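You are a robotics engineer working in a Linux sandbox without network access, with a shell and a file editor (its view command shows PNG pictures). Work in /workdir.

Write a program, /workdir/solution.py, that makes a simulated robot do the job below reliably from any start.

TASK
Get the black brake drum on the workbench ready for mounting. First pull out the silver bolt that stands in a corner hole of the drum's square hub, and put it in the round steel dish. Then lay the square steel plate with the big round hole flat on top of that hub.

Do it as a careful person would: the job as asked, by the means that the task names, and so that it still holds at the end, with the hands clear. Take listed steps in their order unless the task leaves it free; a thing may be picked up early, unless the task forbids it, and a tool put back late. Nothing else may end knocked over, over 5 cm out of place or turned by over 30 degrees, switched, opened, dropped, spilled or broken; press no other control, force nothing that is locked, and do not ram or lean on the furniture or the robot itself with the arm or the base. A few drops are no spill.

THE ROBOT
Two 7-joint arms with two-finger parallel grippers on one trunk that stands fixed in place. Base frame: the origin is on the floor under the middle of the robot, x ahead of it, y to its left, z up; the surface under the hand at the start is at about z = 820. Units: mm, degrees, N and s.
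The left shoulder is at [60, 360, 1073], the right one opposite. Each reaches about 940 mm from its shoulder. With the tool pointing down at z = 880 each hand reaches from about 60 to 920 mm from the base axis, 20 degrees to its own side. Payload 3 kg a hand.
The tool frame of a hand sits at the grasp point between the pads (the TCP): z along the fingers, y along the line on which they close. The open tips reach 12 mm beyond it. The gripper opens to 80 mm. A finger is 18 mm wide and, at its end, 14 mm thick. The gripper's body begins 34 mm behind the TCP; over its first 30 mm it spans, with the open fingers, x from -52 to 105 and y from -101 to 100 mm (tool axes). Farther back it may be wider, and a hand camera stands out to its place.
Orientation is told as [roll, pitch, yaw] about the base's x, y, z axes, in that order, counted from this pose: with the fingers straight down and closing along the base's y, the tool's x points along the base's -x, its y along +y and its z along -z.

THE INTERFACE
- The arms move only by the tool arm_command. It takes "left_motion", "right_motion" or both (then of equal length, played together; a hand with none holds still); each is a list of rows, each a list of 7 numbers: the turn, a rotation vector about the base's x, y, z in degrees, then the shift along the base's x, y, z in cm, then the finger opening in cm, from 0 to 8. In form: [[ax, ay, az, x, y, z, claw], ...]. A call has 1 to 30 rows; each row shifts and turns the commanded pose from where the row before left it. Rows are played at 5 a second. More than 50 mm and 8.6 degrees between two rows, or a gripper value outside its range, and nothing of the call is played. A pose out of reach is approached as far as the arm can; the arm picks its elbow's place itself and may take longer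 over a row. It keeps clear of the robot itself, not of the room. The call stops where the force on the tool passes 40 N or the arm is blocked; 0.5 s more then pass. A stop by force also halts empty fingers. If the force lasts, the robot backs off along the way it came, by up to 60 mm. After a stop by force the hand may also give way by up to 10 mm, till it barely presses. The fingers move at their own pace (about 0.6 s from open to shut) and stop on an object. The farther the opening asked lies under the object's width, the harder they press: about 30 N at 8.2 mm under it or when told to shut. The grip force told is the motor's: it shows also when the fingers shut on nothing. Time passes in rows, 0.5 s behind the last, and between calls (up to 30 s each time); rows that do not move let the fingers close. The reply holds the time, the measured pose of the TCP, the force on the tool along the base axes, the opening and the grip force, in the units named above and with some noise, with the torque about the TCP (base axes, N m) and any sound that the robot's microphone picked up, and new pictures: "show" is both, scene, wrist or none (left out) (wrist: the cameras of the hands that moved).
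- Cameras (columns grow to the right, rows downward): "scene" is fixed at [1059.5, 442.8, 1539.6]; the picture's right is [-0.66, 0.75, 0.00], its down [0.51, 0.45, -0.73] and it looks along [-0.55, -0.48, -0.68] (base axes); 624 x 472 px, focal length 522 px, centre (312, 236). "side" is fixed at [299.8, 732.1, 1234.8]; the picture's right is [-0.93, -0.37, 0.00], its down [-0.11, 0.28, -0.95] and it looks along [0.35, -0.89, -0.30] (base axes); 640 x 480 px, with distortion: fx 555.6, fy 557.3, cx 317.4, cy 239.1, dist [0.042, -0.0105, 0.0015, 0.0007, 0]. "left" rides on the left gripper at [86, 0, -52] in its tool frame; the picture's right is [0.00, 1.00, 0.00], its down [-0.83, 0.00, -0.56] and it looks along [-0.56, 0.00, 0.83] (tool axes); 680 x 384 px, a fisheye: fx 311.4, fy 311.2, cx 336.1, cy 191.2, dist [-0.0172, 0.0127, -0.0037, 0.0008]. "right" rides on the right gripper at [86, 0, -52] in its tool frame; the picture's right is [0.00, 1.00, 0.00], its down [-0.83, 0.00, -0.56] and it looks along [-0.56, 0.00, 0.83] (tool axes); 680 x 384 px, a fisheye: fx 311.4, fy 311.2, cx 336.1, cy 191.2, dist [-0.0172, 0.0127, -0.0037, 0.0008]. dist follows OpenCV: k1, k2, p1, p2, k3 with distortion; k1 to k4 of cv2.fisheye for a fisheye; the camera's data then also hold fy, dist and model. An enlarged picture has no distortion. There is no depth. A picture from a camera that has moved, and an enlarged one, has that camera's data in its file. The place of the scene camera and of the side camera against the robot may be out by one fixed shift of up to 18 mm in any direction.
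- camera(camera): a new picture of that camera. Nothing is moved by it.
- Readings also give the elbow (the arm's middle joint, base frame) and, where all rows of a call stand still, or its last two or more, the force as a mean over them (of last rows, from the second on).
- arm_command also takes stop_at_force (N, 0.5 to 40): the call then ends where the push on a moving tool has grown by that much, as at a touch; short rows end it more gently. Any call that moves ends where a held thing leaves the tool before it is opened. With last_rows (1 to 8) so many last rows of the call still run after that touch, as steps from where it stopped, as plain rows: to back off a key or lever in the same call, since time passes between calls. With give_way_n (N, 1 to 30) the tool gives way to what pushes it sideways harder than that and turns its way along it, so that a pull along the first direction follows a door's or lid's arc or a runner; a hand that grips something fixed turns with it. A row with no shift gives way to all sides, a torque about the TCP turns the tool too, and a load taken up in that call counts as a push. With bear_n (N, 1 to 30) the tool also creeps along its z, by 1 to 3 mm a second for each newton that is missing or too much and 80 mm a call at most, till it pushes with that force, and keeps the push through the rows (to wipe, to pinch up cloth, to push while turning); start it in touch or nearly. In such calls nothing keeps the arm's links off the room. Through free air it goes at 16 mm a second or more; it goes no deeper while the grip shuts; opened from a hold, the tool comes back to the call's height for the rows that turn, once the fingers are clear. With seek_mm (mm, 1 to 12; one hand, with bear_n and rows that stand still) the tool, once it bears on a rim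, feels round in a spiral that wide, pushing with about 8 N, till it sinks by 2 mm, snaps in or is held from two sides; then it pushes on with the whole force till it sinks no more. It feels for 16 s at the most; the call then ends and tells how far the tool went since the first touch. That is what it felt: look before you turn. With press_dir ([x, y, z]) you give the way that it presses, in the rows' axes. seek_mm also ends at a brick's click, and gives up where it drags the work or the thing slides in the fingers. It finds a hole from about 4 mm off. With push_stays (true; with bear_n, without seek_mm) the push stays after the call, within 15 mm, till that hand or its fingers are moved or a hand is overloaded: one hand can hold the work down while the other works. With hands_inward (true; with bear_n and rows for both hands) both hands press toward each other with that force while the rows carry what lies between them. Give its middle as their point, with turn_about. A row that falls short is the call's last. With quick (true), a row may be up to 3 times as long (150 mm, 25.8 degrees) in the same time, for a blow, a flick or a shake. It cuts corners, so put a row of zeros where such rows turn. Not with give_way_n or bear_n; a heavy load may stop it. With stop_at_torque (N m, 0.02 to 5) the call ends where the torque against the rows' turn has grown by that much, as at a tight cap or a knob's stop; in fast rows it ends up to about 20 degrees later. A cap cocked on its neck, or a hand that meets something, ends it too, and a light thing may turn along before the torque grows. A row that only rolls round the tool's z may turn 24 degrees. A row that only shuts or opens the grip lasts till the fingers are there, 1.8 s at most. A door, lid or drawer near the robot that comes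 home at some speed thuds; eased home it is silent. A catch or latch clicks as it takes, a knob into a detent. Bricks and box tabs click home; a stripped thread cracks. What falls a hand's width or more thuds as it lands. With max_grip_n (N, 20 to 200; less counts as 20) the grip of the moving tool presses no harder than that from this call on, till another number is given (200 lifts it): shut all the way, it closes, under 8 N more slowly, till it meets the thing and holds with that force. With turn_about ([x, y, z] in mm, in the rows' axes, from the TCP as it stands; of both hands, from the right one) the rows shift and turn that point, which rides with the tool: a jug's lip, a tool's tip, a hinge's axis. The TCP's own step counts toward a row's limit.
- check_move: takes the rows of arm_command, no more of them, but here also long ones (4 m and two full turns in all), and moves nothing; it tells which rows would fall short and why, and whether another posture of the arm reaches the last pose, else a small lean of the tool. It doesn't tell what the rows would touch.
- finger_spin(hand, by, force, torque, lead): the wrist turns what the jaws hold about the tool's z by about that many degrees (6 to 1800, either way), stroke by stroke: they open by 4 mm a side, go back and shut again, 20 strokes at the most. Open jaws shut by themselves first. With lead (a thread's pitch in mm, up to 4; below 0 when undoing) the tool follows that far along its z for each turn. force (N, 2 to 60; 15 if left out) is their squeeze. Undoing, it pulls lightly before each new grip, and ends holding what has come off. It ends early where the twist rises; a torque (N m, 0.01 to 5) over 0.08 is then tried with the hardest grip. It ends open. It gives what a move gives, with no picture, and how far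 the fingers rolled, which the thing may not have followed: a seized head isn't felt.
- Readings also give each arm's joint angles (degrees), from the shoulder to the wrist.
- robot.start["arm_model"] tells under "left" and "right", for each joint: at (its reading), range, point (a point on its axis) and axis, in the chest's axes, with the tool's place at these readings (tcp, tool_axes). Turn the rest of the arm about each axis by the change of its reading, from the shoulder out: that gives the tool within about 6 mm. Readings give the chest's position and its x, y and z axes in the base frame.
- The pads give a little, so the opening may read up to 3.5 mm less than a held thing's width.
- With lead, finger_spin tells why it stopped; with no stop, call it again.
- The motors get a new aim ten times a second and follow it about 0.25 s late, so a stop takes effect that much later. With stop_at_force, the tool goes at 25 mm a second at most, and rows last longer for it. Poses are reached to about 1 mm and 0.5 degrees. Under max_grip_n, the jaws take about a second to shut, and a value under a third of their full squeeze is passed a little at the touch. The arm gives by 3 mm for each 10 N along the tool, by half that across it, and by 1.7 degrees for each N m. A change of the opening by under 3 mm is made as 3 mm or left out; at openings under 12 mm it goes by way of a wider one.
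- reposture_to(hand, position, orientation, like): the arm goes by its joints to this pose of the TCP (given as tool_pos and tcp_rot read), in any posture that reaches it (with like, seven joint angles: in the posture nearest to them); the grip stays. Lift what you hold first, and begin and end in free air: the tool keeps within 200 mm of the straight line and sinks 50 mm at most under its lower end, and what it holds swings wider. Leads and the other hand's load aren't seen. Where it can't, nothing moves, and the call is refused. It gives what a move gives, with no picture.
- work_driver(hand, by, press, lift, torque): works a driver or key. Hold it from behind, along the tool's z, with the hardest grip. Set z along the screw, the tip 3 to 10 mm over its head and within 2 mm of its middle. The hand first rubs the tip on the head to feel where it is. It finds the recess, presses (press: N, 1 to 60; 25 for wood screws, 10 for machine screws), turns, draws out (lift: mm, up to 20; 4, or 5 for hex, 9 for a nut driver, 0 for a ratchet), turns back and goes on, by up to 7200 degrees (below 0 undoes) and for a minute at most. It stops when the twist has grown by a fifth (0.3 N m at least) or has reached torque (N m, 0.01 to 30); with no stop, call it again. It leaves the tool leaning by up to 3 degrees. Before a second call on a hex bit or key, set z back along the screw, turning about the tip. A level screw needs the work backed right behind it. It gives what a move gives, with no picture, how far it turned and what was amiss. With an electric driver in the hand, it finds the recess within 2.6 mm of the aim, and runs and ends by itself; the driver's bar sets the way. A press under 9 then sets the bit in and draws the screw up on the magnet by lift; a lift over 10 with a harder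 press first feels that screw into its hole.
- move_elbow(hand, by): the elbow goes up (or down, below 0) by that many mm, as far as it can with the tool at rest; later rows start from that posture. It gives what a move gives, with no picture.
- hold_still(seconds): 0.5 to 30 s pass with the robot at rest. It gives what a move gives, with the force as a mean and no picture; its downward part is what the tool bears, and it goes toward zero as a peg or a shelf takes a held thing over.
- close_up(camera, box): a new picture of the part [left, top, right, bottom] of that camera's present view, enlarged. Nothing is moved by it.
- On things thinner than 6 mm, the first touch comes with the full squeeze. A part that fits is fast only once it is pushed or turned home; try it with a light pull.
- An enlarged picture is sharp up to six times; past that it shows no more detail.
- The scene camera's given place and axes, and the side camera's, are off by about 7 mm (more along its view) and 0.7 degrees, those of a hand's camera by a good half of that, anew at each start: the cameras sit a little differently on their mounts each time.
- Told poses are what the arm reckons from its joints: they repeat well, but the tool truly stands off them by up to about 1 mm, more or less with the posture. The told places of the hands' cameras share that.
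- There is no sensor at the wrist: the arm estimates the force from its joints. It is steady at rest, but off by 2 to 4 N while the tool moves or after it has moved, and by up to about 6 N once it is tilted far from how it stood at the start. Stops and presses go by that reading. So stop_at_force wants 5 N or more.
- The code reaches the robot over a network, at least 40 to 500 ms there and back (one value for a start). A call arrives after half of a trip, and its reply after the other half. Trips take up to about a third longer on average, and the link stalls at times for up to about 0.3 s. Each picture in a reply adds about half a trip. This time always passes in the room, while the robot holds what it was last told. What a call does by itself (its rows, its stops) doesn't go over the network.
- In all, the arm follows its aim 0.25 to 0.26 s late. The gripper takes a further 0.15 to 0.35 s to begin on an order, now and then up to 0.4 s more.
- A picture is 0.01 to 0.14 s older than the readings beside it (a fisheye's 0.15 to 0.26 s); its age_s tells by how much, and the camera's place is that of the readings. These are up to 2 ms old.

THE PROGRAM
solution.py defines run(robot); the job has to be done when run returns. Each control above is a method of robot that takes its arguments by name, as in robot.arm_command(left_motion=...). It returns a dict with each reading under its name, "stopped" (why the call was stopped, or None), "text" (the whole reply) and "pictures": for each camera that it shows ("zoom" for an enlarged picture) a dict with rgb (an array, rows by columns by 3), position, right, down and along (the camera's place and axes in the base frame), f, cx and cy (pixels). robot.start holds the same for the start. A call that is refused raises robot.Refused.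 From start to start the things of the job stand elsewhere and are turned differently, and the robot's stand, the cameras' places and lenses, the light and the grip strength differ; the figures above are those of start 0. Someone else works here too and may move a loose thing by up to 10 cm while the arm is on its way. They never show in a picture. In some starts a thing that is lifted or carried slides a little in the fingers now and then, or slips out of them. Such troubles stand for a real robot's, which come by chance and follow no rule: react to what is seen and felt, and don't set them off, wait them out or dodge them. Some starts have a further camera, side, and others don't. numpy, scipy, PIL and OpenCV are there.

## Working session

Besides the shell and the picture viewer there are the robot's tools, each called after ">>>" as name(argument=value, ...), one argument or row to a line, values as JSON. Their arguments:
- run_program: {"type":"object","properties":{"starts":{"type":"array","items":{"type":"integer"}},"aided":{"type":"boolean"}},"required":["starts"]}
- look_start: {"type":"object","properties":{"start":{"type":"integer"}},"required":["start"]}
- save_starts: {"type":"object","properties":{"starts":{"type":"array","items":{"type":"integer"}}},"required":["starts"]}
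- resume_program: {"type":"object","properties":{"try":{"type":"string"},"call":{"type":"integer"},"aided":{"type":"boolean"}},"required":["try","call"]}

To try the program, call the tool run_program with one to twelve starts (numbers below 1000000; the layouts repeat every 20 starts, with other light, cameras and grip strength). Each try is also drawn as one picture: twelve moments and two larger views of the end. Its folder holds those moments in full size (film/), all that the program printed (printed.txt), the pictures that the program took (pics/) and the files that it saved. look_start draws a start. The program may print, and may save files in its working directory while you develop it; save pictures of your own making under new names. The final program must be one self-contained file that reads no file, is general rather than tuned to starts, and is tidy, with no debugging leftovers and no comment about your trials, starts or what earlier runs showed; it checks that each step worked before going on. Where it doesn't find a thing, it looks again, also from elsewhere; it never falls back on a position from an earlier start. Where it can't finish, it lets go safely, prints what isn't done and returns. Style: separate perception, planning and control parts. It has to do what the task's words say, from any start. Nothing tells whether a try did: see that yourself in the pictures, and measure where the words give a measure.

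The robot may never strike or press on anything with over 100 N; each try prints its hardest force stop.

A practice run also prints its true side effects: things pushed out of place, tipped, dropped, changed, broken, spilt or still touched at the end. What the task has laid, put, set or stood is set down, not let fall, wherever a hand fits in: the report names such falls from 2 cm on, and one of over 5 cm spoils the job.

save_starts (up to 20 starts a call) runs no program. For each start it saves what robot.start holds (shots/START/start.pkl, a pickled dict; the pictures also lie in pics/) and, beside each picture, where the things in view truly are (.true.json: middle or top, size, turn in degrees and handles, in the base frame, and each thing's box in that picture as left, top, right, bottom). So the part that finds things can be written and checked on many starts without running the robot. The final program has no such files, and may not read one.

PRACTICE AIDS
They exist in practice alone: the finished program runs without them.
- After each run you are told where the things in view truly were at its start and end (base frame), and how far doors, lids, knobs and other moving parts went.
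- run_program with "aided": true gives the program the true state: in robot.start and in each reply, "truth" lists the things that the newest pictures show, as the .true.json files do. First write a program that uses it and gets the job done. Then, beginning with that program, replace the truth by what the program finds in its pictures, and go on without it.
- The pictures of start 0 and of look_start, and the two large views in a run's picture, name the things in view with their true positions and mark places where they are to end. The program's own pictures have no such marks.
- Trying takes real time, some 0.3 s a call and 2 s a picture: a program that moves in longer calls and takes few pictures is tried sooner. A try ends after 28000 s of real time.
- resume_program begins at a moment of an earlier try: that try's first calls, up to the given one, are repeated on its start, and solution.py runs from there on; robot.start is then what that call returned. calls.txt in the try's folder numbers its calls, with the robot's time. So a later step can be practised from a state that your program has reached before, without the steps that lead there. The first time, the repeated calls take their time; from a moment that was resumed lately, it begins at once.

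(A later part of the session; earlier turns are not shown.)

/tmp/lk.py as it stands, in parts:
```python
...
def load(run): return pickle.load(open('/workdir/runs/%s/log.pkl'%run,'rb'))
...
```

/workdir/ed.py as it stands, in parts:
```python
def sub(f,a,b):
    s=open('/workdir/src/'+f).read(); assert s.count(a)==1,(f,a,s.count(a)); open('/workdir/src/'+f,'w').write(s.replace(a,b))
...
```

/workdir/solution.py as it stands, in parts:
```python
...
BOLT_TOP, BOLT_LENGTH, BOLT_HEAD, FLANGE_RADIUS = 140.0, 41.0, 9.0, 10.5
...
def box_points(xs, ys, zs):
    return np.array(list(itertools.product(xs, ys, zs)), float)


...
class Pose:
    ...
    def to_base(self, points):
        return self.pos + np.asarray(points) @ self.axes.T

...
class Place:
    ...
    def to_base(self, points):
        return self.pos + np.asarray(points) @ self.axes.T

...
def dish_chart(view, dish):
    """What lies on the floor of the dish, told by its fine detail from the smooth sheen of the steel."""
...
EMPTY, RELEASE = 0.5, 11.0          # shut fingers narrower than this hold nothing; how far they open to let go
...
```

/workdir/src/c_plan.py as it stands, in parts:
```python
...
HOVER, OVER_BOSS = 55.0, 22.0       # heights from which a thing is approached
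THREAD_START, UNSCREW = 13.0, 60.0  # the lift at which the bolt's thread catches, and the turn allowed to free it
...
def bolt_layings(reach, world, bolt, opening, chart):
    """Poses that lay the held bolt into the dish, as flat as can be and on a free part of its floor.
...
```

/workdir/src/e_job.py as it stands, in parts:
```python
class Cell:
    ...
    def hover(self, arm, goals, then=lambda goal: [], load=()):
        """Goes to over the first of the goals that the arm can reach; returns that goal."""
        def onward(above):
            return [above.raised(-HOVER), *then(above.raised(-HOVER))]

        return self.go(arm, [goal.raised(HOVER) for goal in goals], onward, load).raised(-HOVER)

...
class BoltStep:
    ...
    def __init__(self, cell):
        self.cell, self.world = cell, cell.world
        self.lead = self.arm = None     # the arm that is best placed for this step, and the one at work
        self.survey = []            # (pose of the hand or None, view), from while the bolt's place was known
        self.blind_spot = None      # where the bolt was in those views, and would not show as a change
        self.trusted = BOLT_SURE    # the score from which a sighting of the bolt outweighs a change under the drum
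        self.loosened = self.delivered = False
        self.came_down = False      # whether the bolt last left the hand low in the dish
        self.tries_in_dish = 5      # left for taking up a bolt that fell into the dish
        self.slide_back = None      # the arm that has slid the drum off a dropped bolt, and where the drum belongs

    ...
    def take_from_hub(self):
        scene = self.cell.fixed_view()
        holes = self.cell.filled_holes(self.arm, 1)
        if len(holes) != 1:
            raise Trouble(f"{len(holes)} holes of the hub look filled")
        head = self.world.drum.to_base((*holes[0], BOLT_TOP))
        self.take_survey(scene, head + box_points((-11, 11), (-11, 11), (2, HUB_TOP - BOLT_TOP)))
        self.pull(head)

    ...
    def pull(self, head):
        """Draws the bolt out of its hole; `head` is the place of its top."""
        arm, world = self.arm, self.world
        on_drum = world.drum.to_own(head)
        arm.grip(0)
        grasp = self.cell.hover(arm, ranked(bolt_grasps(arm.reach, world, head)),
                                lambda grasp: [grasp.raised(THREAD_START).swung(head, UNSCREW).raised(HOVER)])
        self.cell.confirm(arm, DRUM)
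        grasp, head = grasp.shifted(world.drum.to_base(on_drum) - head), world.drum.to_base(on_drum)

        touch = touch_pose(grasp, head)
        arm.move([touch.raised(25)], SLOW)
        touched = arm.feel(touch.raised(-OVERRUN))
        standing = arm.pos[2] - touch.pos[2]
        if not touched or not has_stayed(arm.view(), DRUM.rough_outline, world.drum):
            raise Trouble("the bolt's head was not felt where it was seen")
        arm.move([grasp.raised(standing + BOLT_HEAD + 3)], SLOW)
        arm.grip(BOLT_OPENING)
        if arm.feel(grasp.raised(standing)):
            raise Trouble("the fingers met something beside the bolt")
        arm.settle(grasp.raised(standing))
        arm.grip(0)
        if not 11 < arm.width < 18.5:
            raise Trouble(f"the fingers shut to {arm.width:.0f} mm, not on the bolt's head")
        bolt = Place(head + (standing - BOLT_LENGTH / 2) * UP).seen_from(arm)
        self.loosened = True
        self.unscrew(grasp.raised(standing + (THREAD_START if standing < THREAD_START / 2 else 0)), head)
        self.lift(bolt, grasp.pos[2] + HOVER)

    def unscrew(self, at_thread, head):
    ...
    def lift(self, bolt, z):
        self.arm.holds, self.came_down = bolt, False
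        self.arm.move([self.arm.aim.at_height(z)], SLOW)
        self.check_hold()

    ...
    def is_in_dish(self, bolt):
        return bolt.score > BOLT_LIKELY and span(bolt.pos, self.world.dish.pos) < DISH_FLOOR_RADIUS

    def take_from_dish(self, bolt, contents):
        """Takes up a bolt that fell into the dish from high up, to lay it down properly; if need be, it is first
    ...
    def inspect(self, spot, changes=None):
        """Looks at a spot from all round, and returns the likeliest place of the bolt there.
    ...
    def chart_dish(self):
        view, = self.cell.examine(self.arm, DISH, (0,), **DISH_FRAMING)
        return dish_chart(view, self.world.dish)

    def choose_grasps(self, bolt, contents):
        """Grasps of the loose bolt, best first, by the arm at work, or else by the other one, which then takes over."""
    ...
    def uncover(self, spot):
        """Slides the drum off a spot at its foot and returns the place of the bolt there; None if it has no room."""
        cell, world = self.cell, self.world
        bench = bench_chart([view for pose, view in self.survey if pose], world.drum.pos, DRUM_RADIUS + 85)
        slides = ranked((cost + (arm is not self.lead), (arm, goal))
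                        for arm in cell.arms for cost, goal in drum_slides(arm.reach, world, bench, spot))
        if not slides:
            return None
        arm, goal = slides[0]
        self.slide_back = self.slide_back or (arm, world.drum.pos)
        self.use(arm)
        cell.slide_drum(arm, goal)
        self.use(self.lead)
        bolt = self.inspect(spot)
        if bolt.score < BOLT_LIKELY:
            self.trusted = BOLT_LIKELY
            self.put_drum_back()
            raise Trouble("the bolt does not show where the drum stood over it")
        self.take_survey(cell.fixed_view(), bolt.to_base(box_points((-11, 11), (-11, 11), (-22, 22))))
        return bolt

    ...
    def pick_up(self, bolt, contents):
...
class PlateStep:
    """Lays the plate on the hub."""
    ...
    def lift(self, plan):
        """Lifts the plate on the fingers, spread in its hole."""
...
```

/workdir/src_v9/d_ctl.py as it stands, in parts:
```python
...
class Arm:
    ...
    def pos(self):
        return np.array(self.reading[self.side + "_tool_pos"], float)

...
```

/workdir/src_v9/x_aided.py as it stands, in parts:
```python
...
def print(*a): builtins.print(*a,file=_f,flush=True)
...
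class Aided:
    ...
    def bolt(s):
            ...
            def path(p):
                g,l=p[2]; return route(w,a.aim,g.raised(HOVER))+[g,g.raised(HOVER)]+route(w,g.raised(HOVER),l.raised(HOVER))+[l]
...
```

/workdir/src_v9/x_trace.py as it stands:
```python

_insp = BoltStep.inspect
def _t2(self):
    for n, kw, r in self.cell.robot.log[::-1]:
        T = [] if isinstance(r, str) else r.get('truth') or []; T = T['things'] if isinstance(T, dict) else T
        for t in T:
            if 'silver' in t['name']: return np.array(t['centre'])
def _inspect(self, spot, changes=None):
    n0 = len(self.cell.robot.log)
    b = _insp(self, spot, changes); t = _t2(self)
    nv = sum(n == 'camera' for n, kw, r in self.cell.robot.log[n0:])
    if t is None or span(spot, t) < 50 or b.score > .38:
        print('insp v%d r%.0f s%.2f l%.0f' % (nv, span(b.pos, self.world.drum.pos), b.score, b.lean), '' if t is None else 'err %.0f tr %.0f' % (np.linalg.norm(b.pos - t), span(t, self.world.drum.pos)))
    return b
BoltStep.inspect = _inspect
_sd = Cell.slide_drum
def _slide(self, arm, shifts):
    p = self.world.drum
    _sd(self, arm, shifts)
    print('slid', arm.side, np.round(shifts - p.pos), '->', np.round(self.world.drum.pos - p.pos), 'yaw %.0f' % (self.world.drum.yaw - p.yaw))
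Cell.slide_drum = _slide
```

```bash
cd /workdir && grep -n "^def route" -A 32 src/c_plan.py; grep -n "^def bolt_layings" -A 32 src/c_plan.py; grep -n "^def survey_poses" -A 22 src/c_plan.py;  grep -n "^def look_poses" -A 22 src/c_plan.py; sed -n 20,45p src/a_head.py
```

```text
522:def route(reach, world, start, goal, load=(), gap=20.0):
523-    """Waypoints from start to goal: straight if that is clear, else over the top, no higher than needed.
524-
525-    Far out, the arm draws in before it turns the tool. load: points of a held thing in the tool frame.
526-    """
527-    points = np.vstack([HAND_POINTS, finger_points(40), *load])
528-
529-    def lifted(waypoints):
530-        for z in min(start.pos[2], goal.pos[2]) + np.arange(0, 400, 10):
531-            high = [pose.at_height(max(z, pose.pos[2])) for pose in waypoints]
532-            if all(world.gap(pose.to_base(points), CLUTTER_TOP) >= gap for pose in path_poses(high)):
533-                break
534-        return [*high, goal]
535-
536-    inner = reach.drawn_in(start), reach.drawn_in(goal)
537-    for vias in ((), inner[1:], inner[:1], inner):
538-        waypoints = lifted([start, *vias, goal])
539-        if np.isfinite(reach.strain(*list(path_poses(waypoints))[1:-1])):
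540-            return waypoints
541-    return lifted([start, *inner, goal])
542-
543-
343:def bolt_layings(reach, world, bolt, opening, chart):
344-    """Poses that lay the held bolt into the dish, as flat as can be and on a free part of its floor.
345-
346-    bolt: its place in the tool frame. opening: that of the fingers as they let go. chart: what lies in the dish.
347-    """
348-    floor = world.dish.above(DISH_FLOOR)
349-    spots = floor + box_points(np.arange(-44, 45, 4), np.arange(-44, 45, 4), (0,))
350-    spots = spots[span(spots, floor) < 45]
351-    along, radii = np.array([-22, -12, 0, 10, 18]), np.array([4, 5, 6, FLANGE_RADIUS, 9])
352-    options = []
353-    for yaw, tilt in itertools.product(reach.yaws(floor, 15), (30, 20, 10, 0, -10, -20)):
354-        hold = Pose(np.zeros(3), yaw, tilt)
355-        held = bolt.carried_by(hold)
356-        way = heading(bearing(held.axes[:, 2]))
357-        free = (chart.room(spots[:, None] + along[:, None] * way) - radii).min(axis=1)
358-        lowest = min(held.pos[2] - bolt_drop(held.lean), -hold.tip_drop)
359-        tip = np.append(held.above(-BOLT_LENGTH / 2)[:2], lowest)
360-        for index in np.argsort(-free)[:12]:
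361-            pose = hold.shifted(spots[index] - way * BOLT_LENGTH / 2 - tip)
362-            if world.dish_gap(pose.raised(3).to_base(finger_points(opening))).min() > 2:
363-                cost = reach.strain(pose, pose.raised(HOVER)) + reach.crowding(pose, world)
364-                options.append((cost + abs(80 - held.lean) / 25 + max(0, 9 - free[index]) / 2, pose))
365-    return ranked(options)
366-
367-
368-def bench_layings(reach, world):
369-    """Poses low over the bench, well clear of the drum and the dish, from which a small thing can be set down."""
370-    spots = [reach.shoulder * (1, 1, 0) + BENCH_Z * UP + distance * heading(swing)
371-             for distance, swing in itertools.product((450, 550), range(-40, 41, 20))]
372-    centre = (world.drum or world.dish).pos
373-    poses = [Pose(spot + CLUTTER_TOP * UP, reach.direction(spot)) for spot in spots]
374-    return ranked((span(pose.pos, centre) / 100 + reach.crowding(pose, world, 40), pose) for pose in poses)
375-
191:def survey_poses(reach, world):
192-    """Lists of poses for views of where the bolt may drop: the drum, the way to the dish, and the drum's foot."""
193-    way = bearing(world.dish.pos - world.drum.pos)
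194-    hub, between = world.drum.above(HUB_TOP), (world.drum.pos + world.dish.pos) / 2 + 30 * heading(way)
195-    foot, middle = world.drum.pos + (DRUM_RADIUS - 20) * heading(way), np.mean(WINDING[reach.side])
196-    inward = middle + wrap(way + 180 - reach.direction(foot) - middle)
197-    for look in ((hub, -55, 180, 24), (hub, 55, 180, 24), (between, 70, 240, 24), (between, -70, 240, 24),
198-                 (foot, inward, 90, 52)):
199-        yield look_poses(reach, world, *look)
200-
201-
202-def bolt_grasps(reach, world, head):
203-    """(cost, pose) of grasps of the bolt's head, whose top is at `head`, with room left to unscrew it.
204-
205-    A lowered camera lets the bolt be laid down flatter later.
206-    """
207-    for yaw, tilt in itertools.product(reach.yaws(head, 10), (-25, -20, -10, 0, 10, 20, 30)):
208-        pose = Pose(head + heading(yaw) * (TIP_LENGTH - 4) * np.sin(np.radians(tilt)), yaw, tilt)
209-        pose = pose.at_height(head[2] - BOLT_HEAD + 1.5 - 0.03 * abs(tilt) + pose.tip_drop)
210-        undone = pose.raised(THREAD_START).swung(head, UNSCREW)
211-        boss_gap = block_gap(world.drum.to_own(pose.to_base(finger_points(BOLT_OPENING))), BOSS).min()
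212-        cost = reach.strain(pose, pose.raised(HOVER), undone, undone.raised(HOVER))
213-        if boss_gap > 4 and np.isfinite(cost):
176:def look_poses(reach, world, target, winding=0.0, height=110.0, angle=30.0):
177-    """Poses, with about the given winding, whose camera sees the target at about that angle from the tool's z."""
178-    options = []
179-    for off, tilt, back in itertools.product(range(-60, 61, 15), (0, -12, -24, 15), (-45, -20, 0, 40, 80, 130)):
180-        yaw = reach.direction(target) + winding + off
181-        pose = Pose(target + height * UP - back * heading(yaw), yaw, tilt)
182-        while world.gap(pose.to_base(np.vstack([HAND_POINTS, finger_points(80)])), CLUTTER_TOP) < 35:
183-            pose = pose.raised(15)
184-        sight = target - pose.to_base(CAMERA_PLACE)
185-        slant = np.degrees(np.arctan2(sight @ heading(yaw), -sight[2]))
186-        cost = abs(off) / 30 + abs(tilt) / 30 + abs(slant + tilt - angle) / 10 + abs(slant) / 40
187-        options.append((cost + reach.strain(pose) + 4 * world.hides(target, pose), pose))
188-    return ranked(options)
189-
190-
191-def survey_poses(reach, world):
192-    """Lists of poses for views of where the bolt may drop: the drum, the way to the dish, and the drum's foot."""
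193-    way = bearing(world.dish.pos - world.drum.pos)
194-    hub, between = world.drum.above(HUB_TOP), (world.drum.pos + world.dish.pos) / 2 + 30 * heading(way)
195-    foot, middle = world.drum.pos + (DRUM_RADIUS - 20) * heading(way), np.mean(WINDING[reach.side])
196-    inward = middle + wrap(way + 180 - reach.direction(foot) - middle)
197-    for look in ((hub, -55, 180, 24), (hub, 55, 180, 24), (between, 70, 240, 24), (between, -70, 240, 24),
198-                 (foot, inward, 90, 52)):
# ======================================================================================

BENCH_Z = 820.0                     # nominal; the hand feels for each surface that it works on

# Sizes of the parts. Heights count from the surface that a part stands on.
CORNER_HOLES = np.array([[32.0, 36.0], [-32.0, 36.0], [-32.0, -36.0], [32.0, -36.0]])
DRUM_RADIUS, DRUM_UNDERSIDE, DRUM_RIM, DRUM_FACE, DRUM_FITTINGS = 124.3, 32.0, 94.5, 98.0, 120.0
HUB_HALF, HUB_TOP = (45.3, 49.3), 122.0
BOSS_RADIUS, BOSS_TOP = 22.4, 137.0
BOLT_TOP, BOLT_LENGTH, BOLT_HEAD, FLANGE_RADIUS = 140.0, 41.0, 9.0, 10.5
BOLT_RINGS = np.array([(along, 4.8) for along in np.linspace(-20.5, 9.0, 11)]     # from its middle, and radius
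                      + [(9.5, FLANGE_RADIUS), (11.3, FLANGE_RADIUS)] + [(along, 8.2) for along in (14.5, 17.5, 20.5)])
PLATE_HALF, PLATE_THICK, PLATE_RADIUS, BORE_RADIUS = (52.0, 56.0), 10.0, 72.0, 23.5
DISH_RADIUS, DISH_RIM, DISH_FLOOR_RADIUS, DISH_FLOOR = 73.0, 42.0, 61.0, 14.0
CLUTTER_TOP = 55.0                  # small things that lie about on the bench

# The hand, in its tool frame.
TIP_LENGTH, FINGER_HALF_WIDTH = 12.0, 9.0
FINGER_PROFILE = ((TIP_LENGTH, 14), (-4, 14), (-9, 18), (-15, 23), (-21, 27))        # z, and the thickness there
TOOL_DOWN = np.diag([-1.0, 1.0, -1.0])
UP = np.array([0.0, 0.0, 1.0])
SIDES = ("left", "right")


class Trouble(Exception):
    """A step did not work; the text says what was noticed."""
```

```bash
cd /workdir && cat > /tmp/carry.py <<'EOF'
import sys,pickle,numpy as np
def tr(r,key):
    T=[] if isinstance(r,str) else r.get('truth') or []; T=T['things'] if isinstance(T,dict) else T
    for t in T:
        if key in t['name']: return np.array(t['centre'])
for run in sys.argv[1:]:
    L=pickle.load(open('/workdir/runs/%s/log.pkl'%run,'rb'))
    print('==',run); dish=None; on=False
    for i,(n,kw,r) in enumerate(L):
        if isinstance(r,str): continue
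        d=tr(r,'dish'); dish=d if d is not None else dish
        b=tr(r,'silver')
        if b is None: continue
        on = on or b[2]>960
        if on and 'time' in r:
            print('  ',i,n,r['time'],np.round(b),'d_dish %.0f'%np.linalg.norm((b-dish)[:2]), len(list(kw.values())[0]) if n=='arm_command' else '')
        if on and b[2]<844: break
EOF
python3 /tmp/carry.py 070_start760905; grep -n "^HOVER\|HOVER =\|HOVER,.*=" src/*.py
```

```text
== 070_start760905
   45 arm_command 67.6 [ 711. -111.  967.] d_dish 222 13
   46 arm_command 69.0 [ 711. -111.  994.] d_dish 222 4
   48 arm_command 72.4 [520.  25. 938.] d_dish 13 14
   51 arm_command 77.5 [528.  39. 922.] d_dish 18 19
   52 arm_command 81.8 [533.  69. 905.] d_dish 48 19
   54 arm_command 88.0 [533.  69. 854.] d_dish 48 28
   55 arm_command 89.2 [533.  69. 854.] d_dish 48 5
   57 arm_command 90.4 [526.  64. 842.] d_dish 43 1
src/c_plan.py:15:HOVER, OVER_BOSS = 55.0, 22.0       # heights from which a thing is approached
```

```bash
cd /workdir && grep -n "PLATE_HULL =" -B3 -A3 src/*.py; grep -n "contents" src/e_job.py; grep -n "^class Chart" -A 48 src/*.py | cut -d- -f3- | head -75; grep -n "^def dish_chart" -A 18 src/*.py | cut -d- -f3-
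```

```text
src/c_plan.py-7-    box_points((-52,), (-22, 0, 22), (-34, -62, -90)),                          # box on its front
src/c_plan.py-8-    box_points((64, 85, 106), (-20, 0, 20), (-34, -72)),                        # camera
src/c_plan.py-9-])
src/c_plan.py:10:PLATE_HULL = np.vstack([square(np.add(PLATE_HALF, 2), height, 0, 1, 14).points for height in (-1, PLATE_THICK + 1)])
src/c_plan.py-11-CAMERA_PLACE = (86.0, 0.0, -52.0)
src/c_plan.py-12-WRIST_BACK, WRIST_OFFSET, LINK_RADIUS = 207.0, 88.0, 65.0
src/c_plan.py-13-WRIST_REACH = (228.0, 706.0)        # nearest and farthest distance of the wrist from the shoulder
284:        contents = self.chart_dish()
302:        return self.take_from_dish(bolt, contents) if self.is_in_dish(bolt) else self.pick_up(bolt, contents)
307:    def take_from_dish(self, bolt, contents):
321:            contents, bolt = self.chart_dish(), self.inspect(bolt.pos + shift / 2)
324:        self.pick_up(bolt, contents)
355:    def choose_grasps(self, bolt, contents):
358:            grasps = ranked(loose_grasps(arm.reach, self.world, bolt, contents))
414:    def pick_up(self, bolt, contents):
415:        grasps = self.choose_grasps(bolt, contents)
419:            grasps = self.choose_grasps(bolt, contents)
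432:        contents = self.chart_dish()
433:        laying = self.cell.hover(arm, bolt_layings(arm.reach, world, arm.holds, arm.width + RELEASE, contents))
src/b2_fit.py:142:class Chart:
    """Which cells of a level grid are taken."""
    grid: np.ndarray
    taken: np.ndarray

    @property
    def step(self):
        return self.grid[1, 0, 0] - self.grid[0, 0, 0]

    @cached_property
    def distances(self):
        return ndimage.distance_transform_edt(np.pad(~self.taken, 1))[1:-1, 1:-1] * self.step

    def room(self, points):
        """The distance of points from the nearest taken cell."""
        return look_up(self.grid, self.distances, points)

    def share_taken(self, points):
        return float(np.mean(self.room(points) < 1))

    def inset(self, point):
        """How far a point lies within the outer bounds of the free cells."""
        bounds = cv2.convexHull(np.float32(self.grid[~self.taken][:, :2]))
        return cv2.pointPolygonTest(bounds, (float(point[0]), float(point[1])), True)

    def near(self, points, radius):
        return span(self.grid[..., None, :], points).min(axis=-1) < radius

    def blocked(self, points, radius):
        """The chart with the cells taken that lie that near to any of the points."""
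        return replace(self, taken=self.taken | self.near(points, radius))

    def without(self, points, radius):
        """The chart with the cells freed that lie that near to any of the points."""
        return replace(self, taken=self.taken & ~self.near(points, radius))


def dish_chart(view, dish):
    """What lies on the floor of the dish, told by its fine detail from the smooth sheen of the steel."""
    middle = dish.above(DISH_FLOOR + 4)
    grid = level_grid(middle - (70, 70, 0), middle + (70, 70, 0), 0.5)
    tone = view.sample(grid)
    fine = ndimage.gaussian_filter(tone, 1.0) - ndimage.gaussian_filter(tone, 3.5)
    busy = ~(ndimage.gaussian_filter(fine ** 2, 3) < 0.04 ** 2) & (span(grid, middle) < DISH_FLOOR_RADIUS - 5)
    brush = cv2.getStructuringElement(cv2.MORPH_ELLIPSE, (11, 11))
    things = cv2.morphologyEx(cv2.morphologyEx(np.uint8(busy), cv2.MORPH_CLOSE, brush), cv2.MORPH_OPEN, brush)
    return Chart(grid, (things > 0) | (span(grid, middle) > DISH_FLOOR_RADIUS))


src/b2_fit.py:179:def dish_chart(view, dish):
    """What lies on the floor of the dish, told by its fine detail from the smooth sheen of the steel."""
    middle = dish.above(DISH_FLOOR + 4)
    grid = level_grid(middle - (70, 70, 0), middle + (70, 70, 0), 0.5)
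    tone = view.sample(grid)
    fine = ndimage.gaussian_filter(tone, 1.0) - ndimage.gaussian_filter(tone, 3.5)
    busy = ~(ndimage.gaussian_filter(fine ** 2, 3) < 0.04 ** 2) & (span(grid, middle) < DISH_FLOOR_RADIUS - 5)
    brush = cv2.getStructuringElement(cv2.MORPH_ELLIPSE, (11, 11))
    things = cv2.morphologyEx(cv2.morphologyEx(np.uint8(busy), cv2.MORPH_CLOSE, brush), cv2.MORPH_OPEN, brush)
    return Chart(grid, (things > 0) | (span(grid, middle) > DISH_FLOOR_RADIUS))


def bench_chart(views, centre, radius):
    """The bare bench: what any of the views shows of the smooth region of one tint, that far round a point.

    Painted lines are passed over. The region does not spread through narrow gaps, such as faint bits of an edge.
    """
    grid = level_grid((100, -950, centre[2]), (1200, 950), 4.0)
    bare = np.zeros(grid.shape[:2], bool)
```

```bash
cd /workdir && python3 - <<'EOF'
from ed import sub, between
sub('c_plan.py', "PLATE_HULL = np", "BOLT_HULL = box_points((-11, 11), (-11, 11), (-22, 22))\nPLATE_HULL = np")
sub('e_job.py', "bolt.to_base(box_points((-11, 11), (-11, 11), (-22, 22)))", "bolt.to_base(BOLT_HULL)")
sub('e_job.py', "        self.loosened = self.delivered = False\n", "        self.contents = None        # the chart of the dish, for the next laying\n        self.loosened = self.delivered = False\n")
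sub('e_job.py', "        head = self.world.drum.to_base((*holes[0], BOLT_TOP))\n", "        head = self.world.drum.to_base((*holes[0], BOLT_TOP))\n        self.chart_dish()\n")
sub('e_job.py', "        contents = self.chart_dish()\n        heads", "        self.chart_dish()\n        heads")
sub('e_job.py', "self.take_from_dish(bolt, contents) if self.is_in_dish(bolt) else self.pick_up(bolt, contents)", "self.take_from_dish(bolt) if self.is_in_dish(bolt) else self.pick_up(bolt)")
sub('e_job.py', "def take_from_dish(self, bolt, contents):", "def take_from_dish(self, bolt):")
sub('e_job.py', "            contents, bolt = self.chart_dish(), self.inspect(bolt.pos + shift / 2)\n", "            self.chart_dish()\n            bolt = self.inspect(bolt.pos + shift / 2)\n")
sub('e_job.py', "        self.pick_up(bolt, contents)\n", "        self.pick_up(bolt)\n")
sub('e_job.py', "        return dish_chart(view, self.world.dish)\n", "        self.contents = dish_chart(view, self.world.dish)\n")
sub('e_job.py', "def choose_grasps(self, bolt, contents):", "def choose_grasps(self, bolt):")
sub('e_job.py', "self.world, bolt, contents))", "self.world, bolt, self.contents))")
sub('e_job.py', "    def pick_up(self, bolt, contents):\n        grasps = self.choose_grasps(bolt, contents)", "    def pick_up(self, bolt):\n        grasps = self.choose_grasps(bolt)")
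sub('e_job.py', "            grasps = self.choose_grasps(bolt, contents)", "            grasps = self.choose_grasps(bolt)")
sub('e_job.py', '''        contents = self.chart_dish()
        laying = self.cell.hover(arm, bolt_layings(arm.reach, world, arm.holds, arm.width + RELEASE, contents))
''', '''        if self.contents is None:
            self.chart_dish()
        layings = bolt_layings(arm.reach, world, arm.holds, arm.width + RELEASE, self.contents)
        self.contents = None
        laying = self.cell.hover(arm, layings, load=[arm.holds.to_base(BOLT_HULL)])
''')
EOF
grep -n "contents" src/e_job.py; ./build.sh "x_trace.py x_dev.py"; python3 -c "
import sys; sys.path.insert(0,'.')
import solution"; grep -n "def ranked" -A5 src/*.py
```

```text
179:        self.contents = None        # the chart of the dish, for the next laying
356:        self.contents = dish_chart(view, self.world.dish)
361:            grasps = ranked(loose_grasps(arm.reach, self.world, bolt, self.contents))
435:        if self.contents is None:
437:        layings = bolt_layings(arm.reach, world, arm.holds, arm.width + RELEASE, self.contents)
438:        self.contents = None
2176 ../solution.py
src/c_plan.py:172:def ranked(options):
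src/c_plan.py-173-    """The plans of (cost, plan) pairs, cheapest first, without the impossible ones."""
src/c_plan.py-174-    return [plan for cost, plan in sorted(options, key=lambda option: option[0]) if np.isfinite(cost)]
src/c_plan.py-175-
src/c_plan.py-176-
src/c_plan.py-177-def look_poses(reach, world, target, winding=0.0, height=110.0, angle=30.0):
```

>>> run_program(
  starts=[0,1,2,3,4,6,8,10,11,13],
  aided=true,
)

```text
start 0: the program ran to its end; ended at 305 s after 179 calls; force stops 0; side effects: none; picture: runs/072_start0/film.png
truly, at the start (base frame, mm): silver flange bolt middle [743.0, 17.0, 939.0], turned -135.0 degrees; steel parts dish middle [587.0, -180.0, 841.0], turned -91.0 degrees; steel setting plate middle [706.0, 215.0, 825.0], turned -34.0 degrees; right brake drum middle [792.0, 14.0, 888.0], turned -135.0 degrees; nut middle [560.0, -197.0, 838.0], turned -56.0 degrees; washer middle [610.0, -212.0, 835.0], turned -96.0 degrees; nut middle [599.0, -181.0, 838.0], turned -26.0 degrees; nut middle [570.0, -153.0, 838.0], turned -86.0 degrees; washer middle [618.0, -155.0, 835.0], turned -96.0 degrees; crumpled paper ball middle [742.0, -391.0, 846.0], turned -135.0 degrees
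truly, at the end (base frame, mm): silver flange bolt middle [563.0, -215.0, 842.0], turned -106.0 degrees; steel parts dish middle [587.0, -180.0, 841.0], turned -91.0 degrees; steel setting plate middle [793.0, 14.0, 947.0], turned -142.0 degrees; right brake drum middle [792.0, 14.0, 888.0], turned -135.0 degrees
[75 129s] insp v4 r323 s0.65 l80 err 1 tr 324
[98 167s] Trouble: the fingers did not get into the plate's hole.

start 1: the program ran to its end; ended at 414 s after 260 calls; force stops 0; side effects: none; picture: runs/072_start1/film.png
truly, at the start (base frame, mm): silver flange bolt middle [750.0, -296.0, 939.0], turned 159.0 degrees; steel parts dish middle [438.0, -69.0, 841.0], turned 86.0 degrees; steel setting plate middle [697.0, 173.0, 825.0], turned -58.0 degrees; right brake drum middle [767.0, -342.0, 888.0], turned 159.0 degrees; nut middle [466.0, -53.0, 838.0], turned 121.0 degrees; washer middle [417.0, -36.0, 835.0], turned 81.0 degrees; nut middle [427.0, -67.0, 838.0], turned 151.0 degrees; nut middle [454.0, -97.0, 838.0], turned 91.0 degrees; washer middle [406.0, -93.0, 835.0], turned 81.0 degrees
truly, at the end (base frame, mm): silver flange bolt middle [446.0, -57.0, 854.0], turned -23.0 degrees; steel parts dish middle [438.0, -69.0, 841.0], turned 86.0 degrees; steel setting plate middle [769.0, -340.0, 947.0], turned -16.0 degrees; right brake drum middle [767.0, -341.0, 888.0], turned 159.0 degrees
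[54 88s] Trouble: the right arm was stopped (stopped in row 1 (right hand): the held thing left the tool).
[97 147s] insp v4 r86 s0.63 l80 err 2 tr 86
[106 173s] hold exp 10 [7.8]
[108 177s] Trouble: the right arm was stopped (stopped in row 6 (right hand): the held thing left the tool).
[166 254s] insp v9 r86 s0.53 l180 err 2 tr 85
[173 272s] hold exp 21 [19.5]
[213 335s] insp v9 r429 s0.42 l180 err 1 tr 429

start 2: the program ran to its end; ended at 265 s after 142 calls; force stops 0; side effects: none; picture: runs/072_start2/film.png
truly, at the start (base frame, mm): silver flange bolt middle [708.0, -89.0, 939.0], turned -135.0 degrees; steel parts dish middle [504.0, -182.0, 841.0], turned -162.0 degrees; steel setting plate middle [663.0, 197.0, 825.0], turned 66.0 degrees; right brake drum middle [757.0, -92.0, 888.0], turned -135.0 degrees; nut middle [507.0, -193.0, 838.0], turned -97.0 degrees; washer middle [481.0, -214.0, 835.0], turned -167.0 degrees; nut middle [479.0, -162.0, 838.0], turned -127.0 degrees; washer middle [538.0, -203.0, 835.0], turned -167.0 degrees; nut middle [524.0, -157.0, 838.0], turned -157.0 degrees
truly, at the end (base frame, mm): silver flange bolt middle [498.0, -228.0, 842.0], turned -77.0 degrees; steel parts dish middle [504.0, -182.0, 841.0], turned -162.0 degrees; steel setting plate middle [757.0, -92.0, 947.0], turned 46.0 degrees; right brake drum middle [757.0, -92.0, 888.0], turned -135.0 degrees
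[73 135s] insp v4 r293 s0.65 l90 err 4 tr 291
[93 172s] Trouble: the plate is not seen in its place.

start 3: the program ran to its end; ended at 242 s after 135 calls; force stops 0; side effects: none; picture: runs/072_start3/film.png
truly, at the start (base frame, mm): silver flange bolt middle [725.0, 99.0, 939.0], turned 41.0 degrees; steel parts dish middle [610.0, -292.0, 841.0], turned 102.0 degrees; steel setting plate middle [892.0, 365.0, 825.0], turned -91.0 degrees; right brake drum middle [676.0, 105.0, 888.0], turned 41.0 degrees; nut middle [633.0, -269.0, 838.0], turned 137.0 degrees; nut middle [598.0, -293.0, 838.0], turned 167.0 degrees; washer middle [581.0, -265.0, 835.0], turned 97.0 degrees; nut middle [633.0, -314.0, 838.0], turned 107.0 degrees; washer middle [586.0, -323.0, 835.0], turned 97.0 degrees; crumpled paper ball middle [742.0, -461.0, 846.0], turned -135.0 degrees
truly, at the end (base frame, mm): silver flange bolt middle [637.0, -291.0, 842.0], turned 90.0 degrees; steel parts dish middle [610.0, -292.0, 841.0], turned 102.0 degrees; steel setting plate middle [677.0, 104.0, 947.0], turned -137.0 degrees; right brake drum middle [677.0, 105.0, 888.0], turned 42.0 degrees
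[89 162s] insp v9 r398 s0.51 l80 err 1 tr 398

start 4: the program ran to its end; ended at 462 s after 242 calls; force stops 0; side effects: none; picture: runs/072_start4/film.png
truly, at the start (base frame, mm): silver flange bolt middle [710.0, -152.0, 939.0], turned -50.0 degrees; steel parts dish middle [394.0, -18.0, 841.0], turned 133.0 degrees; steel setting plate middle [897.0, 306.0, 825.0], turned -118.0 degrees; right brake drum middle [718.0, -104.0, 888.0], turned -50.0 degrees; crumpled paper ball middle [706.0, -426.0, 846.0], turned -135.0 degrees; nut middle [425.0, -25.0, 838.0], turned 138.0 degrees; washer middle [389.0, -57.0, 835.0], turned 128.0 degrees; nut middle [384.0, -25.0, 838.0], turned -162.0 degrees; nut middle [401.0, 14.0, 838.0], turned 168.0 degrees; washer middle [355.0, -10.0, 835.0], turned 128.0 degrees
truly, at the end (base frame, mm): silver flange bolt middle [412.0, -6.0, 842.0], turned -52.0 degrees; steel parts dish middle [394.0, -18.0, 841.0], turned 133.0 degrees; steel setting plate middle [718.0, -105.0, 947.0], turned -52.0 degrees; right brake drum middle [718.0, -104.0, 888.0], turned -50.0 degrees
[50 95s] Trouble: the bolt has slipped out.
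[108 185s] insp v9 r47 s0.47 l10 err 2 tr 48
[150 274s] insp v4 r322 s0.61 l80 err 2 tr 321
[168 314s] Trouble: the plate is not seen in its place.

start 6: the program ran to its end; ended at 320 s after 195 calls; force stops 2, the hardest at 40 N; side effects: drum right bolt1 was dropped, not set down; silver flange bolt was let fall 15 cm into its place; picture: runs/072_start6/film.png
truly, at the start (base frame, mm): silver flange bolt middle [669.0, 321.0, 939.0], turned 1.0 degrees; steel parts dish middle [552.0, 111.0, 841.0], turned -149.0 degrees; steel setting plate middle [367.0, 502.0, 825.0], turned 23.0 degrees; right brake drum middle [636.0, 357.0, 888.0], turned 1.0 degrees; washer middle [537.0, 74.0, 835.0], turned -154.0 degrees; nut middle [557.0, 100.0, 838.0], turned -84.0 degrees; nut middle [523.0, 125.0, 838.0], turned -114.0 degrees; washer middle [590.0, 98.0, 835.0], turned -154.0 degrees; nut middle [566.0, 140.0, 838.0], turned -144.0 degrees; sponge middle [560.0, 630.0, 836.0]
truly, at the end (base frame, mm): silver flange bolt middle [539.0, 134.0, 842.0], turned 135.0 degrees; steel parts dish middle [552.0, 111.0, 841.0], turned -149.0 degrees; steel setting plate middle [637.0, 356.0, 947.0], turned -1.0 degrees; right brake drum middle [637.0, 356.0, 888.0], turned 1.0 degrees
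[54 92s] Trouble: the left arm was stopped (stopped in row 14 (left hand): the held thing left the tool).
[114 182s] insp v9 r293 s0.53 l80 err 2 tr 294
[123 213s] hold exp 10 [7.7]
[148 250s] insp v4 r243 s0.62 l80 err 2 tr 244

start 8: the program ran to its end; ended at 297 s after 175 calls; force stops 1, the hardest at 40 N; side effects: none; picture: runs/072_start8/film.png
truly, at the start (base frame, mm): silver flange bolt middle [794.0, -101.0, 939.0], turned -46.0 degrees; steel parts dish middle [482.0, -92.0, 841.0], turned 175.0 degrees; steel setting plate middle [928.0, 474.0, 825.0], turned -143.0 degrees; right brake drum middle [798.0, -52.0, 888.0], turned -45.0 degrees; washer middle [505.0, -124.0, 835.0], turned 170.0 degrees; nut middle [510.0, -76.0, 838.0], turned -180.0 degrees; nut middle [480.0, -104.0, 838.0], turned -120.0 degrees; washer middle [448.0, -112.0, 835.0], turned 170.0 degrees; nut middle [467.0, -64.0, 838.0], turned -150.0 degrees; crumpled paper ball middle [706.0, -426.0, 846.0], turned -135.0 degrees
truly, at the end (base frame, mm): silver flange bolt middle [492.0, -42.0, 842.0], turned -80.0 degrees; steel parts dish middle [482.0, -92.0, 841.0], turned 175.0 degrees; steel setting plate middle [798.0, -53.0, 947.0], turned 135.0 degrees; right brake drum middle [798.0, -52.0, 888.0], turned -45.0 degrees
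[73 111s] insp v4 r307 s0.67 l70 err 2 tr 307

start 10: the program ran to its end; ended at 216 s after 139 calls; force stops 0; side effects: none; picture: runs/072_start10/film.png
truly, at the start (base frame, mm): silver flange bolt middle [465.0, 419.0, 939.0], turned 79.0 degrees; steel parts dish middle [315.0, 85.0, 841.0], turned -8.0 degrees; steel setting plate middle [321.0, 652.0, 825.0], turned 61.0 degrees; right brake drum middle [422.0, 394.0, 888.0], turned 79.0 degrees; sponge middle [560.0, 630.0, 836.0]; washer middle [294.0, 119.0, 835.0], turned -13.0 degrees; nut middle [329.0, 56.0, 838.0], turned 27.0 degrees; washer middle [350.0, 103.0, 835.0], turned -13.0 degrees; nut middle [318.0, 97.0, 838.0], turned 57.0 degrees
truly, at the end (base frame, mm): silver flange bolt middle [290.0, 50.0, 842.0], turned 50.0 degrees; steel parts dish middle [315.0, 85.0, 841.0], turned -8.0 degrees; steel setting plate middle [424.0, 394.0, 947.0], turned 87.0 degrees; right brake drum middle [423.0, 395.0, 888.0], turned 79.0 degrees
[90 142s] insp v9 r369 s0.54 l80 err 1 tr 370

start 11: the program ran to its end; ended at 201 s after 122 calls; force stops 1, the hardest at 40 N; side effects: none; picture: runs/072_start11/film.png
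truly, at the start (base frame, mm): silver flange bolt middle [551.0, 269.0, 939.0], turned -87.0 degrees; steel parts dish middle [317.0, 64.0, 841.0], turned 7.0 degrees; steel setting plate middle [295.0, 550.0, 825.0], turned -44.0 degrees; right brake drum middle [586.0, 304.0, 888.0], turned -87.0 degrees; sponge middle [560.0, 630.0, 836.0]; washer middle [346.0, 91.0, 835.0], turned 2.0 degrees; nut middle [338.0, 40.0, 838.0], turned 42.0 degrees; nut middle [317.0, 76.0, 838.0], turned 72.0 degrees; nut middle [293.0, 43.0, 838.0], turned 12.0 degrees; washer middle [288.0, 91.0, 835.0], turned 2.0 degrees
truly, at the end (base frame, mm): silver flange bolt middle [344.0, 67.0, 842.0], turned 89.0 degrees; steel parts dish middle [317.0, 64.0, 841.0], turned 7.0 degrees; steel setting plate middle [586.0, 303.0, 947.0], turned -86.0 degrees; right brake drum middle [586.0, 304.0, 888.0], turned -87.0 degrees
[76 134s] insp v4 r339 s0.69 l80 err 2 tr 339

start 13: the program ran to its end; ended at 208 s after 123 calls; force stops 1, the hardest at 40 N; side effects: none; picture: runs/072_start13/film.png
truly, at the start (base frame, mm): silver flange bolt middle [555.0, 7.0, 939.0], turned -123.0 degrees; steel parts dish middle [567.0, -311.0, 841.0], turned 35.0 degrees; steel setting plate middle [758.0, 256.0, 825.0], turned 90.0 degrees; right brake drum middle [604.0, 14.0, 888.0], turned -123.0 degrees; washer middle [580.0, -274.0, 835.0], turned 30.0 degrees; nut middle [561.0, -301.0, 838.0], turned 100.0 degrees; nut middle [597.0, -323.0, 838.0], turned 70.0 degrees; washer middle [529.0, -301.0, 835.0], turned 30.0 degrees; nut middle [555.0, -341.0, 838.0], turned 40.0 degrees; crumpled paper ball middle [706.0, -497.0, 846.0], turned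 -135.0 degrees
truly, at the end (base frame, mm): silver flange bolt middle [545.0, -326.0, 842.0], turned 88.0 degrees; steel parts dish middle [567.0, -311.0, 841.0], turned 35.0 degrees; steel setting plate middle [604.0, 14.0, 947.0], turned 57.0 degrees; right brake drum middle [604.0, 14.0, 888.0], turned -122.0 degrees
[74 133s] insp v4 r345 s0.70 l80 err 2 tr 345
```

```bash
cd /workdir && python3 /tmp/fall.py 072_start6 072_start1 072_start4; python3 - <<'EOF'
import pickle,numpy as np
L=pickle.load(open('/workdir/runs/072_start6/log.pkl','rb'))
for i in range(49,57):
    n,kw,r=L[i]
    print(i,n,r.get('time'),r.get('left_tool_pos'),r.get('left_tcp_rot'),r.get('left_width'),len(list(kw.values())[0]) if n=='arm_command' else '', r.get('stopped'))
print(L[54][2]['text'][:600])
n,kw,r=L[54]
P=np.cumsum(np.array(kw['left_motion'])[:,3:6]*10,0)
print(np.round(P))
EOF
```

```text
== 072_start6
   0 start [669. 321. 939.] d_dish 240 w 80.0 80.0
   45 arm_command [669. 322. 945.] d_dish 241 w 15.7 80.0
   46 arm_command [669. 321. 952.] d_dish 240 w 15.7 80.0
   49 arm_command [672. 322. 967.] d_dish 243 w 13.8 80.0
   50 arm_command [672. 322. 991.] d_dish 243 w 13.8 80.0
   52 arm_command [ 672.  322. 1000.] d_dish 243 w 13.8 80.0
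   53 arm_command [605. 243. 998.] d_dish 142 w 13.4 80.0
   54 arm_command [502. 111. 845.] d_dish 50 w 0.0 80.0
   55 arm_command [520.  88. 842.] d_dish 39 w 0.0 80.0
   124 arm_command [519.  91. 855.] d_dish 39 w 7.7 80.0
   125 arm_command [518.  91. 895.] d_dish 39 w 7.7 80.0
   127 arm_command [518.  91. 915.] d_dish 39 w 7.7 80.0
   128 arm_command [538. 135. 914.] d_dish 28 w 7.7 80.0
   129 arm_command [538. 135. 896.] d_dish 28 w 7.7 80.0
   131 arm_command [538. 134. 847.] d_dish 27 w 7.7 80.0
== 072_start1
   0 start [ 750. -296.  939.] d_dish 386 w 80.1 80.1
   45 arm_command [ 750. -296.  952.] d_dish 386 w 80.1 14.1
   51 arm_command [ 750. -296.  968.] d_dish 386 w 80.1 14.1
   53 check_move [ 770. -255.  927.] d_dish 381 w 80.1 4.8
   107 arm_command [ 771. -256.  940.] d_dish 382 w 80.1 7.8
   174 arm_command [ 773. -256.  951.] d_dish 384 w 80.1 19.5
   175 arm_command [ 773. -256.  996.] d_dish 384 w 80.1 19.5
   177 arm_command [ 608. -156.  956.] d_dish 191 w 80.1 19.5
   178 arm_command [446. -57. 917.] d_dish 14 w 80.1 19.5
   179 arm_command [446. -57. 908.] d_dish 14 w 80.1 19.5
   181 arm_command [446. -57. 860.] d_dish 14 w 80.1 19.5
== 072_start4
   0 start [ 710. -152.  939.] d_dish 343 w 80.1 80.1
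   122 arm_command [ 711. -151.  945.] d_dish 344 w 80.1 14.0
   123 arm_command [ 711. -152.  952.] d_dish 344 w 80.1 14.0
   126 arm_command [ 710. -152.  966.] d_dish 343 w 80.1 14.0
   127 arm_command [ 710. -152.  993.] d_dish 343 w 80.1 14.0
   130 arm_command [ 414.   -5. 1005.] d_dish 24 w 80.1 14.0
   131 arm_command [414.  -5. 905.] d_dish 24 w 80.1 14.0
   133 arm_command [414.  -6. 850.] d_dish 23 w 80.1 14.0
   136 arm_command [412.  -6. 842.] d_dish 22 w 80.1 24.8
49 arm_command 81.5 [668.4, 323.8, 994.1] [-0.3, -20.2, -13.4] 13.8 15 None
50 arm_command 82.9 [668.2, 323.3, 1019.8] [-0.3, -20.2, -13.4] 13.8 4 None
51 check_move None None None None  None
52 arm_command 84.2 [668.2, 323.3, 1029.2] [-0.3, -20.1, -13.4] 13.8 1 None
53 arm_command 88.4 [606.0, 238.0, 1029.0] [0.1, -0.4, -87.3] 13.4 18 None
54 arm_command 91.6 [552.2, 166.4, 1028.9] [-0.2, 16.7, -150.2] 0.0 18 stopped in row 14 (left hand): the held thing left the tool; the commanded pose is now the measured one
55 arm_command 92.3 [552.2, 166.4, 1028.9] [-0.2, 16.7, -150.2] 0.0 1 None
56 arm_command 93.5 [552.2, 166.4, 1028.9] [-0.2, 16.7, -150.2] 10.9 1 None
time: 91.6
left_tool_pos: [552.2, 166.4, 1028.9]
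left_tcp_rot: [-0.2, 16.7, -150.2]
left_wrist_force: [2.0, 0.3, -0.6]
left_ft_torque: [0.11, 0.25, 0.33]
left_width: 0.0
left_grip_force: 29.5
left_joint angles: [-6.0, -5.1, 30.1, 133.4, -16.4, 42.4, -114.6]
left_elbow: [107.1, 323.1, 1394.0]
right_tool_pos: [341.2, -491.5, 1223.2]
right_tcp_rot: [0.1, 0.1, -25.0]
right_wrist_force: [0.0, -0.1, -0.9]
right_ft_torque: [0.03, -0.03, -0.01]
right_width: 80.0
right_grip_force: 0.0
right_joint angles: [12.7, -50.5, -23.6, 134.9, -17.9, 92.9, 21.2]
right_elbow: [-122.9, -434.9, 1332.1]
left joints al
[[ -1.  -1.   0.]
 [ -2.  -3.   0.]
 [ -5.  -6.   0.]
 [ -8. -11.   0.]
 [-12. -16.   0.]
 [-16. -22.   0.]
 [-21. -29.   0.]
 [-26. -35.   0.]
 [-31. -43.   0.]
 [-37. -50.   0.]
 [-42. -57.   0.]
 [-46. -63.   0.]
 [-51. -69.   0.]
 [-55. -74.   0.]
 [-58. -79.   0.]
 [-60. -82.   0.]
 [-62. -84.   0.]
 [-63. -85.   0.]]
```

```bash
cd /workdir && cat > /tmp/aloft.py <<'EOF'
import sys,pickle,numpy as np,glob
def tr(r,key):
    T=[] if isinstance(r,str) else r.get('truth') or []; T=T['things'] if isinstance(T,dict) else T
    for t in T:
        if key in t['name']: return np.array(t['centre'])
for pat in sys.argv[1:]:
  R=[]
  for f in sorted(glob.glob('/workdir/runs/%s_*/log.pkl'%pat)):
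    if 'left the tool' in open(f.replace('log.pkl','printed.txt')).read(): continue
    L=pickle.load(open(f,'rb')); dish=None; P=[]
    for i,(n,kw,r) in enumerate(L):
        if isinstance(r,str): continue
        d=tr(r,'dish'); dish=d if d is not None else dish
        b=tr(r,'silver')
        if b is None or 'time' not in r: continue
        if P or b[2]>960: P.append((r['time'],*b))
        if P and b[2]<880 and np.linalg.norm((b-dish)[:2])<70: break
    if len(P)<3: continue
    P=np.array(P); t=np.arange(P[0,0],P[-1,0],.05); Q=np.array([np.interp(t,P[:,0],P[:,k]) for k in (1,2,3)]).T
    over=(np.linalg.norm((Q-dish)[:,:2],axis=1)<70)&(Q[:,2]>892); ds=np.r_[0,np.linalg.norm(np.diff(Q,axis=0),axis=1)]
    R.append((t[-1]-t[0],over.sum()*.05,ds.sum(),ds[over].sum(),Q[over,2].max()-842))
  print(pat,len(R),'aloft s, over-dish s, path mm, over-dish mm, top fall',np.round(np.mean(R,axis=0),1) if R else None)
EOF
python3 /tmp/aloft.py 072 070 069 066 065 064 063 061 060 059 058 2>&1 | tail -12
```

```text
069 0 aloft s, over-dish s, path mm, over-dish mm, top fall None
066 0 aloft s, over-dish s, path mm, over-dish mm, top fall None
065 0 aloft s, over-dish s, path mm, over-dish mm, top fall None
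064 0 aloft s, over-dish s, path mm, over-dish mm, top fall None
063 0 aloft s, over-dish s, path mm, over-dish mm, top fall None
Traceback (most recent call last):
  File "/tmp/aloft.py", line 21, in <module>
    R.append((t[-1]-t[0],over.sum()*.05,ds.sum(),ds[over].sum(),Q[over,2].max()-842))
                                                                ~~~~~~~~~~~~~^^
ValueError: zero-size array to reduction operation maximum which has no identity
```

```bash
cd /workdir && sed -i 's/Q\[over,2\].max()-842/Q[over,2].max(initial=842)-842/' /tmp/aloft.py && ls -d runs/*/log.pkl | sed 's/_start.*//' | uniq -c | tail -14; python3 /tmp/aloft.py 072 070 059 058 057 2>&1 | tail -12
```

```text
      1 runs/050
      8 runs/052
      8 runs/053
      1 runs/055
      1 runs/056
     12 runs/057
     12 runs/058
     10 runs/059
     12 runs/060
     12 runs/061
      1 runs/069
      1 runs/070
     10 runs/071
     10 runs/072
072 8 aloft s, over-dish s, path mm, over-dish mm, top fall [ 16.9   4.8 507.  185.5 156.9]
070 1 aloft s, over-dish s, path mm, over-dish mm, top fall [ 20.4  12.2 376.6 155.4 114.9]
059 6 aloft s, over-dish s, path mm, over-dish mm, top fall [428.    8.7 778.3 145.  120.3]
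058 9 aloft s, over-dish s, path mm, over-dish mm, top fall [418.9   3.6 433.7  64.6  53.6]
057 11 aloft s, over-dish s, path mm, over-dish mm, top fall [180.8  10.5 750.7 141.5 118.5]
```

```bash
cd /workdir && grep -n "THREAD_START.*=" src/*.py | head -2 && python3 - <<'EOF'
from ed import sub
sub('e_job.py', "        self.lift(bolt, grasp.pos[2] + HOVER)\n", "        self.lift(bolt, grasp.pos[2] + THREAD_START + HOVER)\n")
EOF
cat > src/x_noplate.py <<'EOF'

PlateStep.attempt = lambda self: None
EOF
./build.sh "x_noplate.py x_trace.py x_dev.py"
```

```text
src/c_plan.py:17:THREAD_START, UNSCREW = 13.0, 60.0  # the lift at which the bolt's thread catches, and the turn allowed to free it
2178 ../solution.py
```

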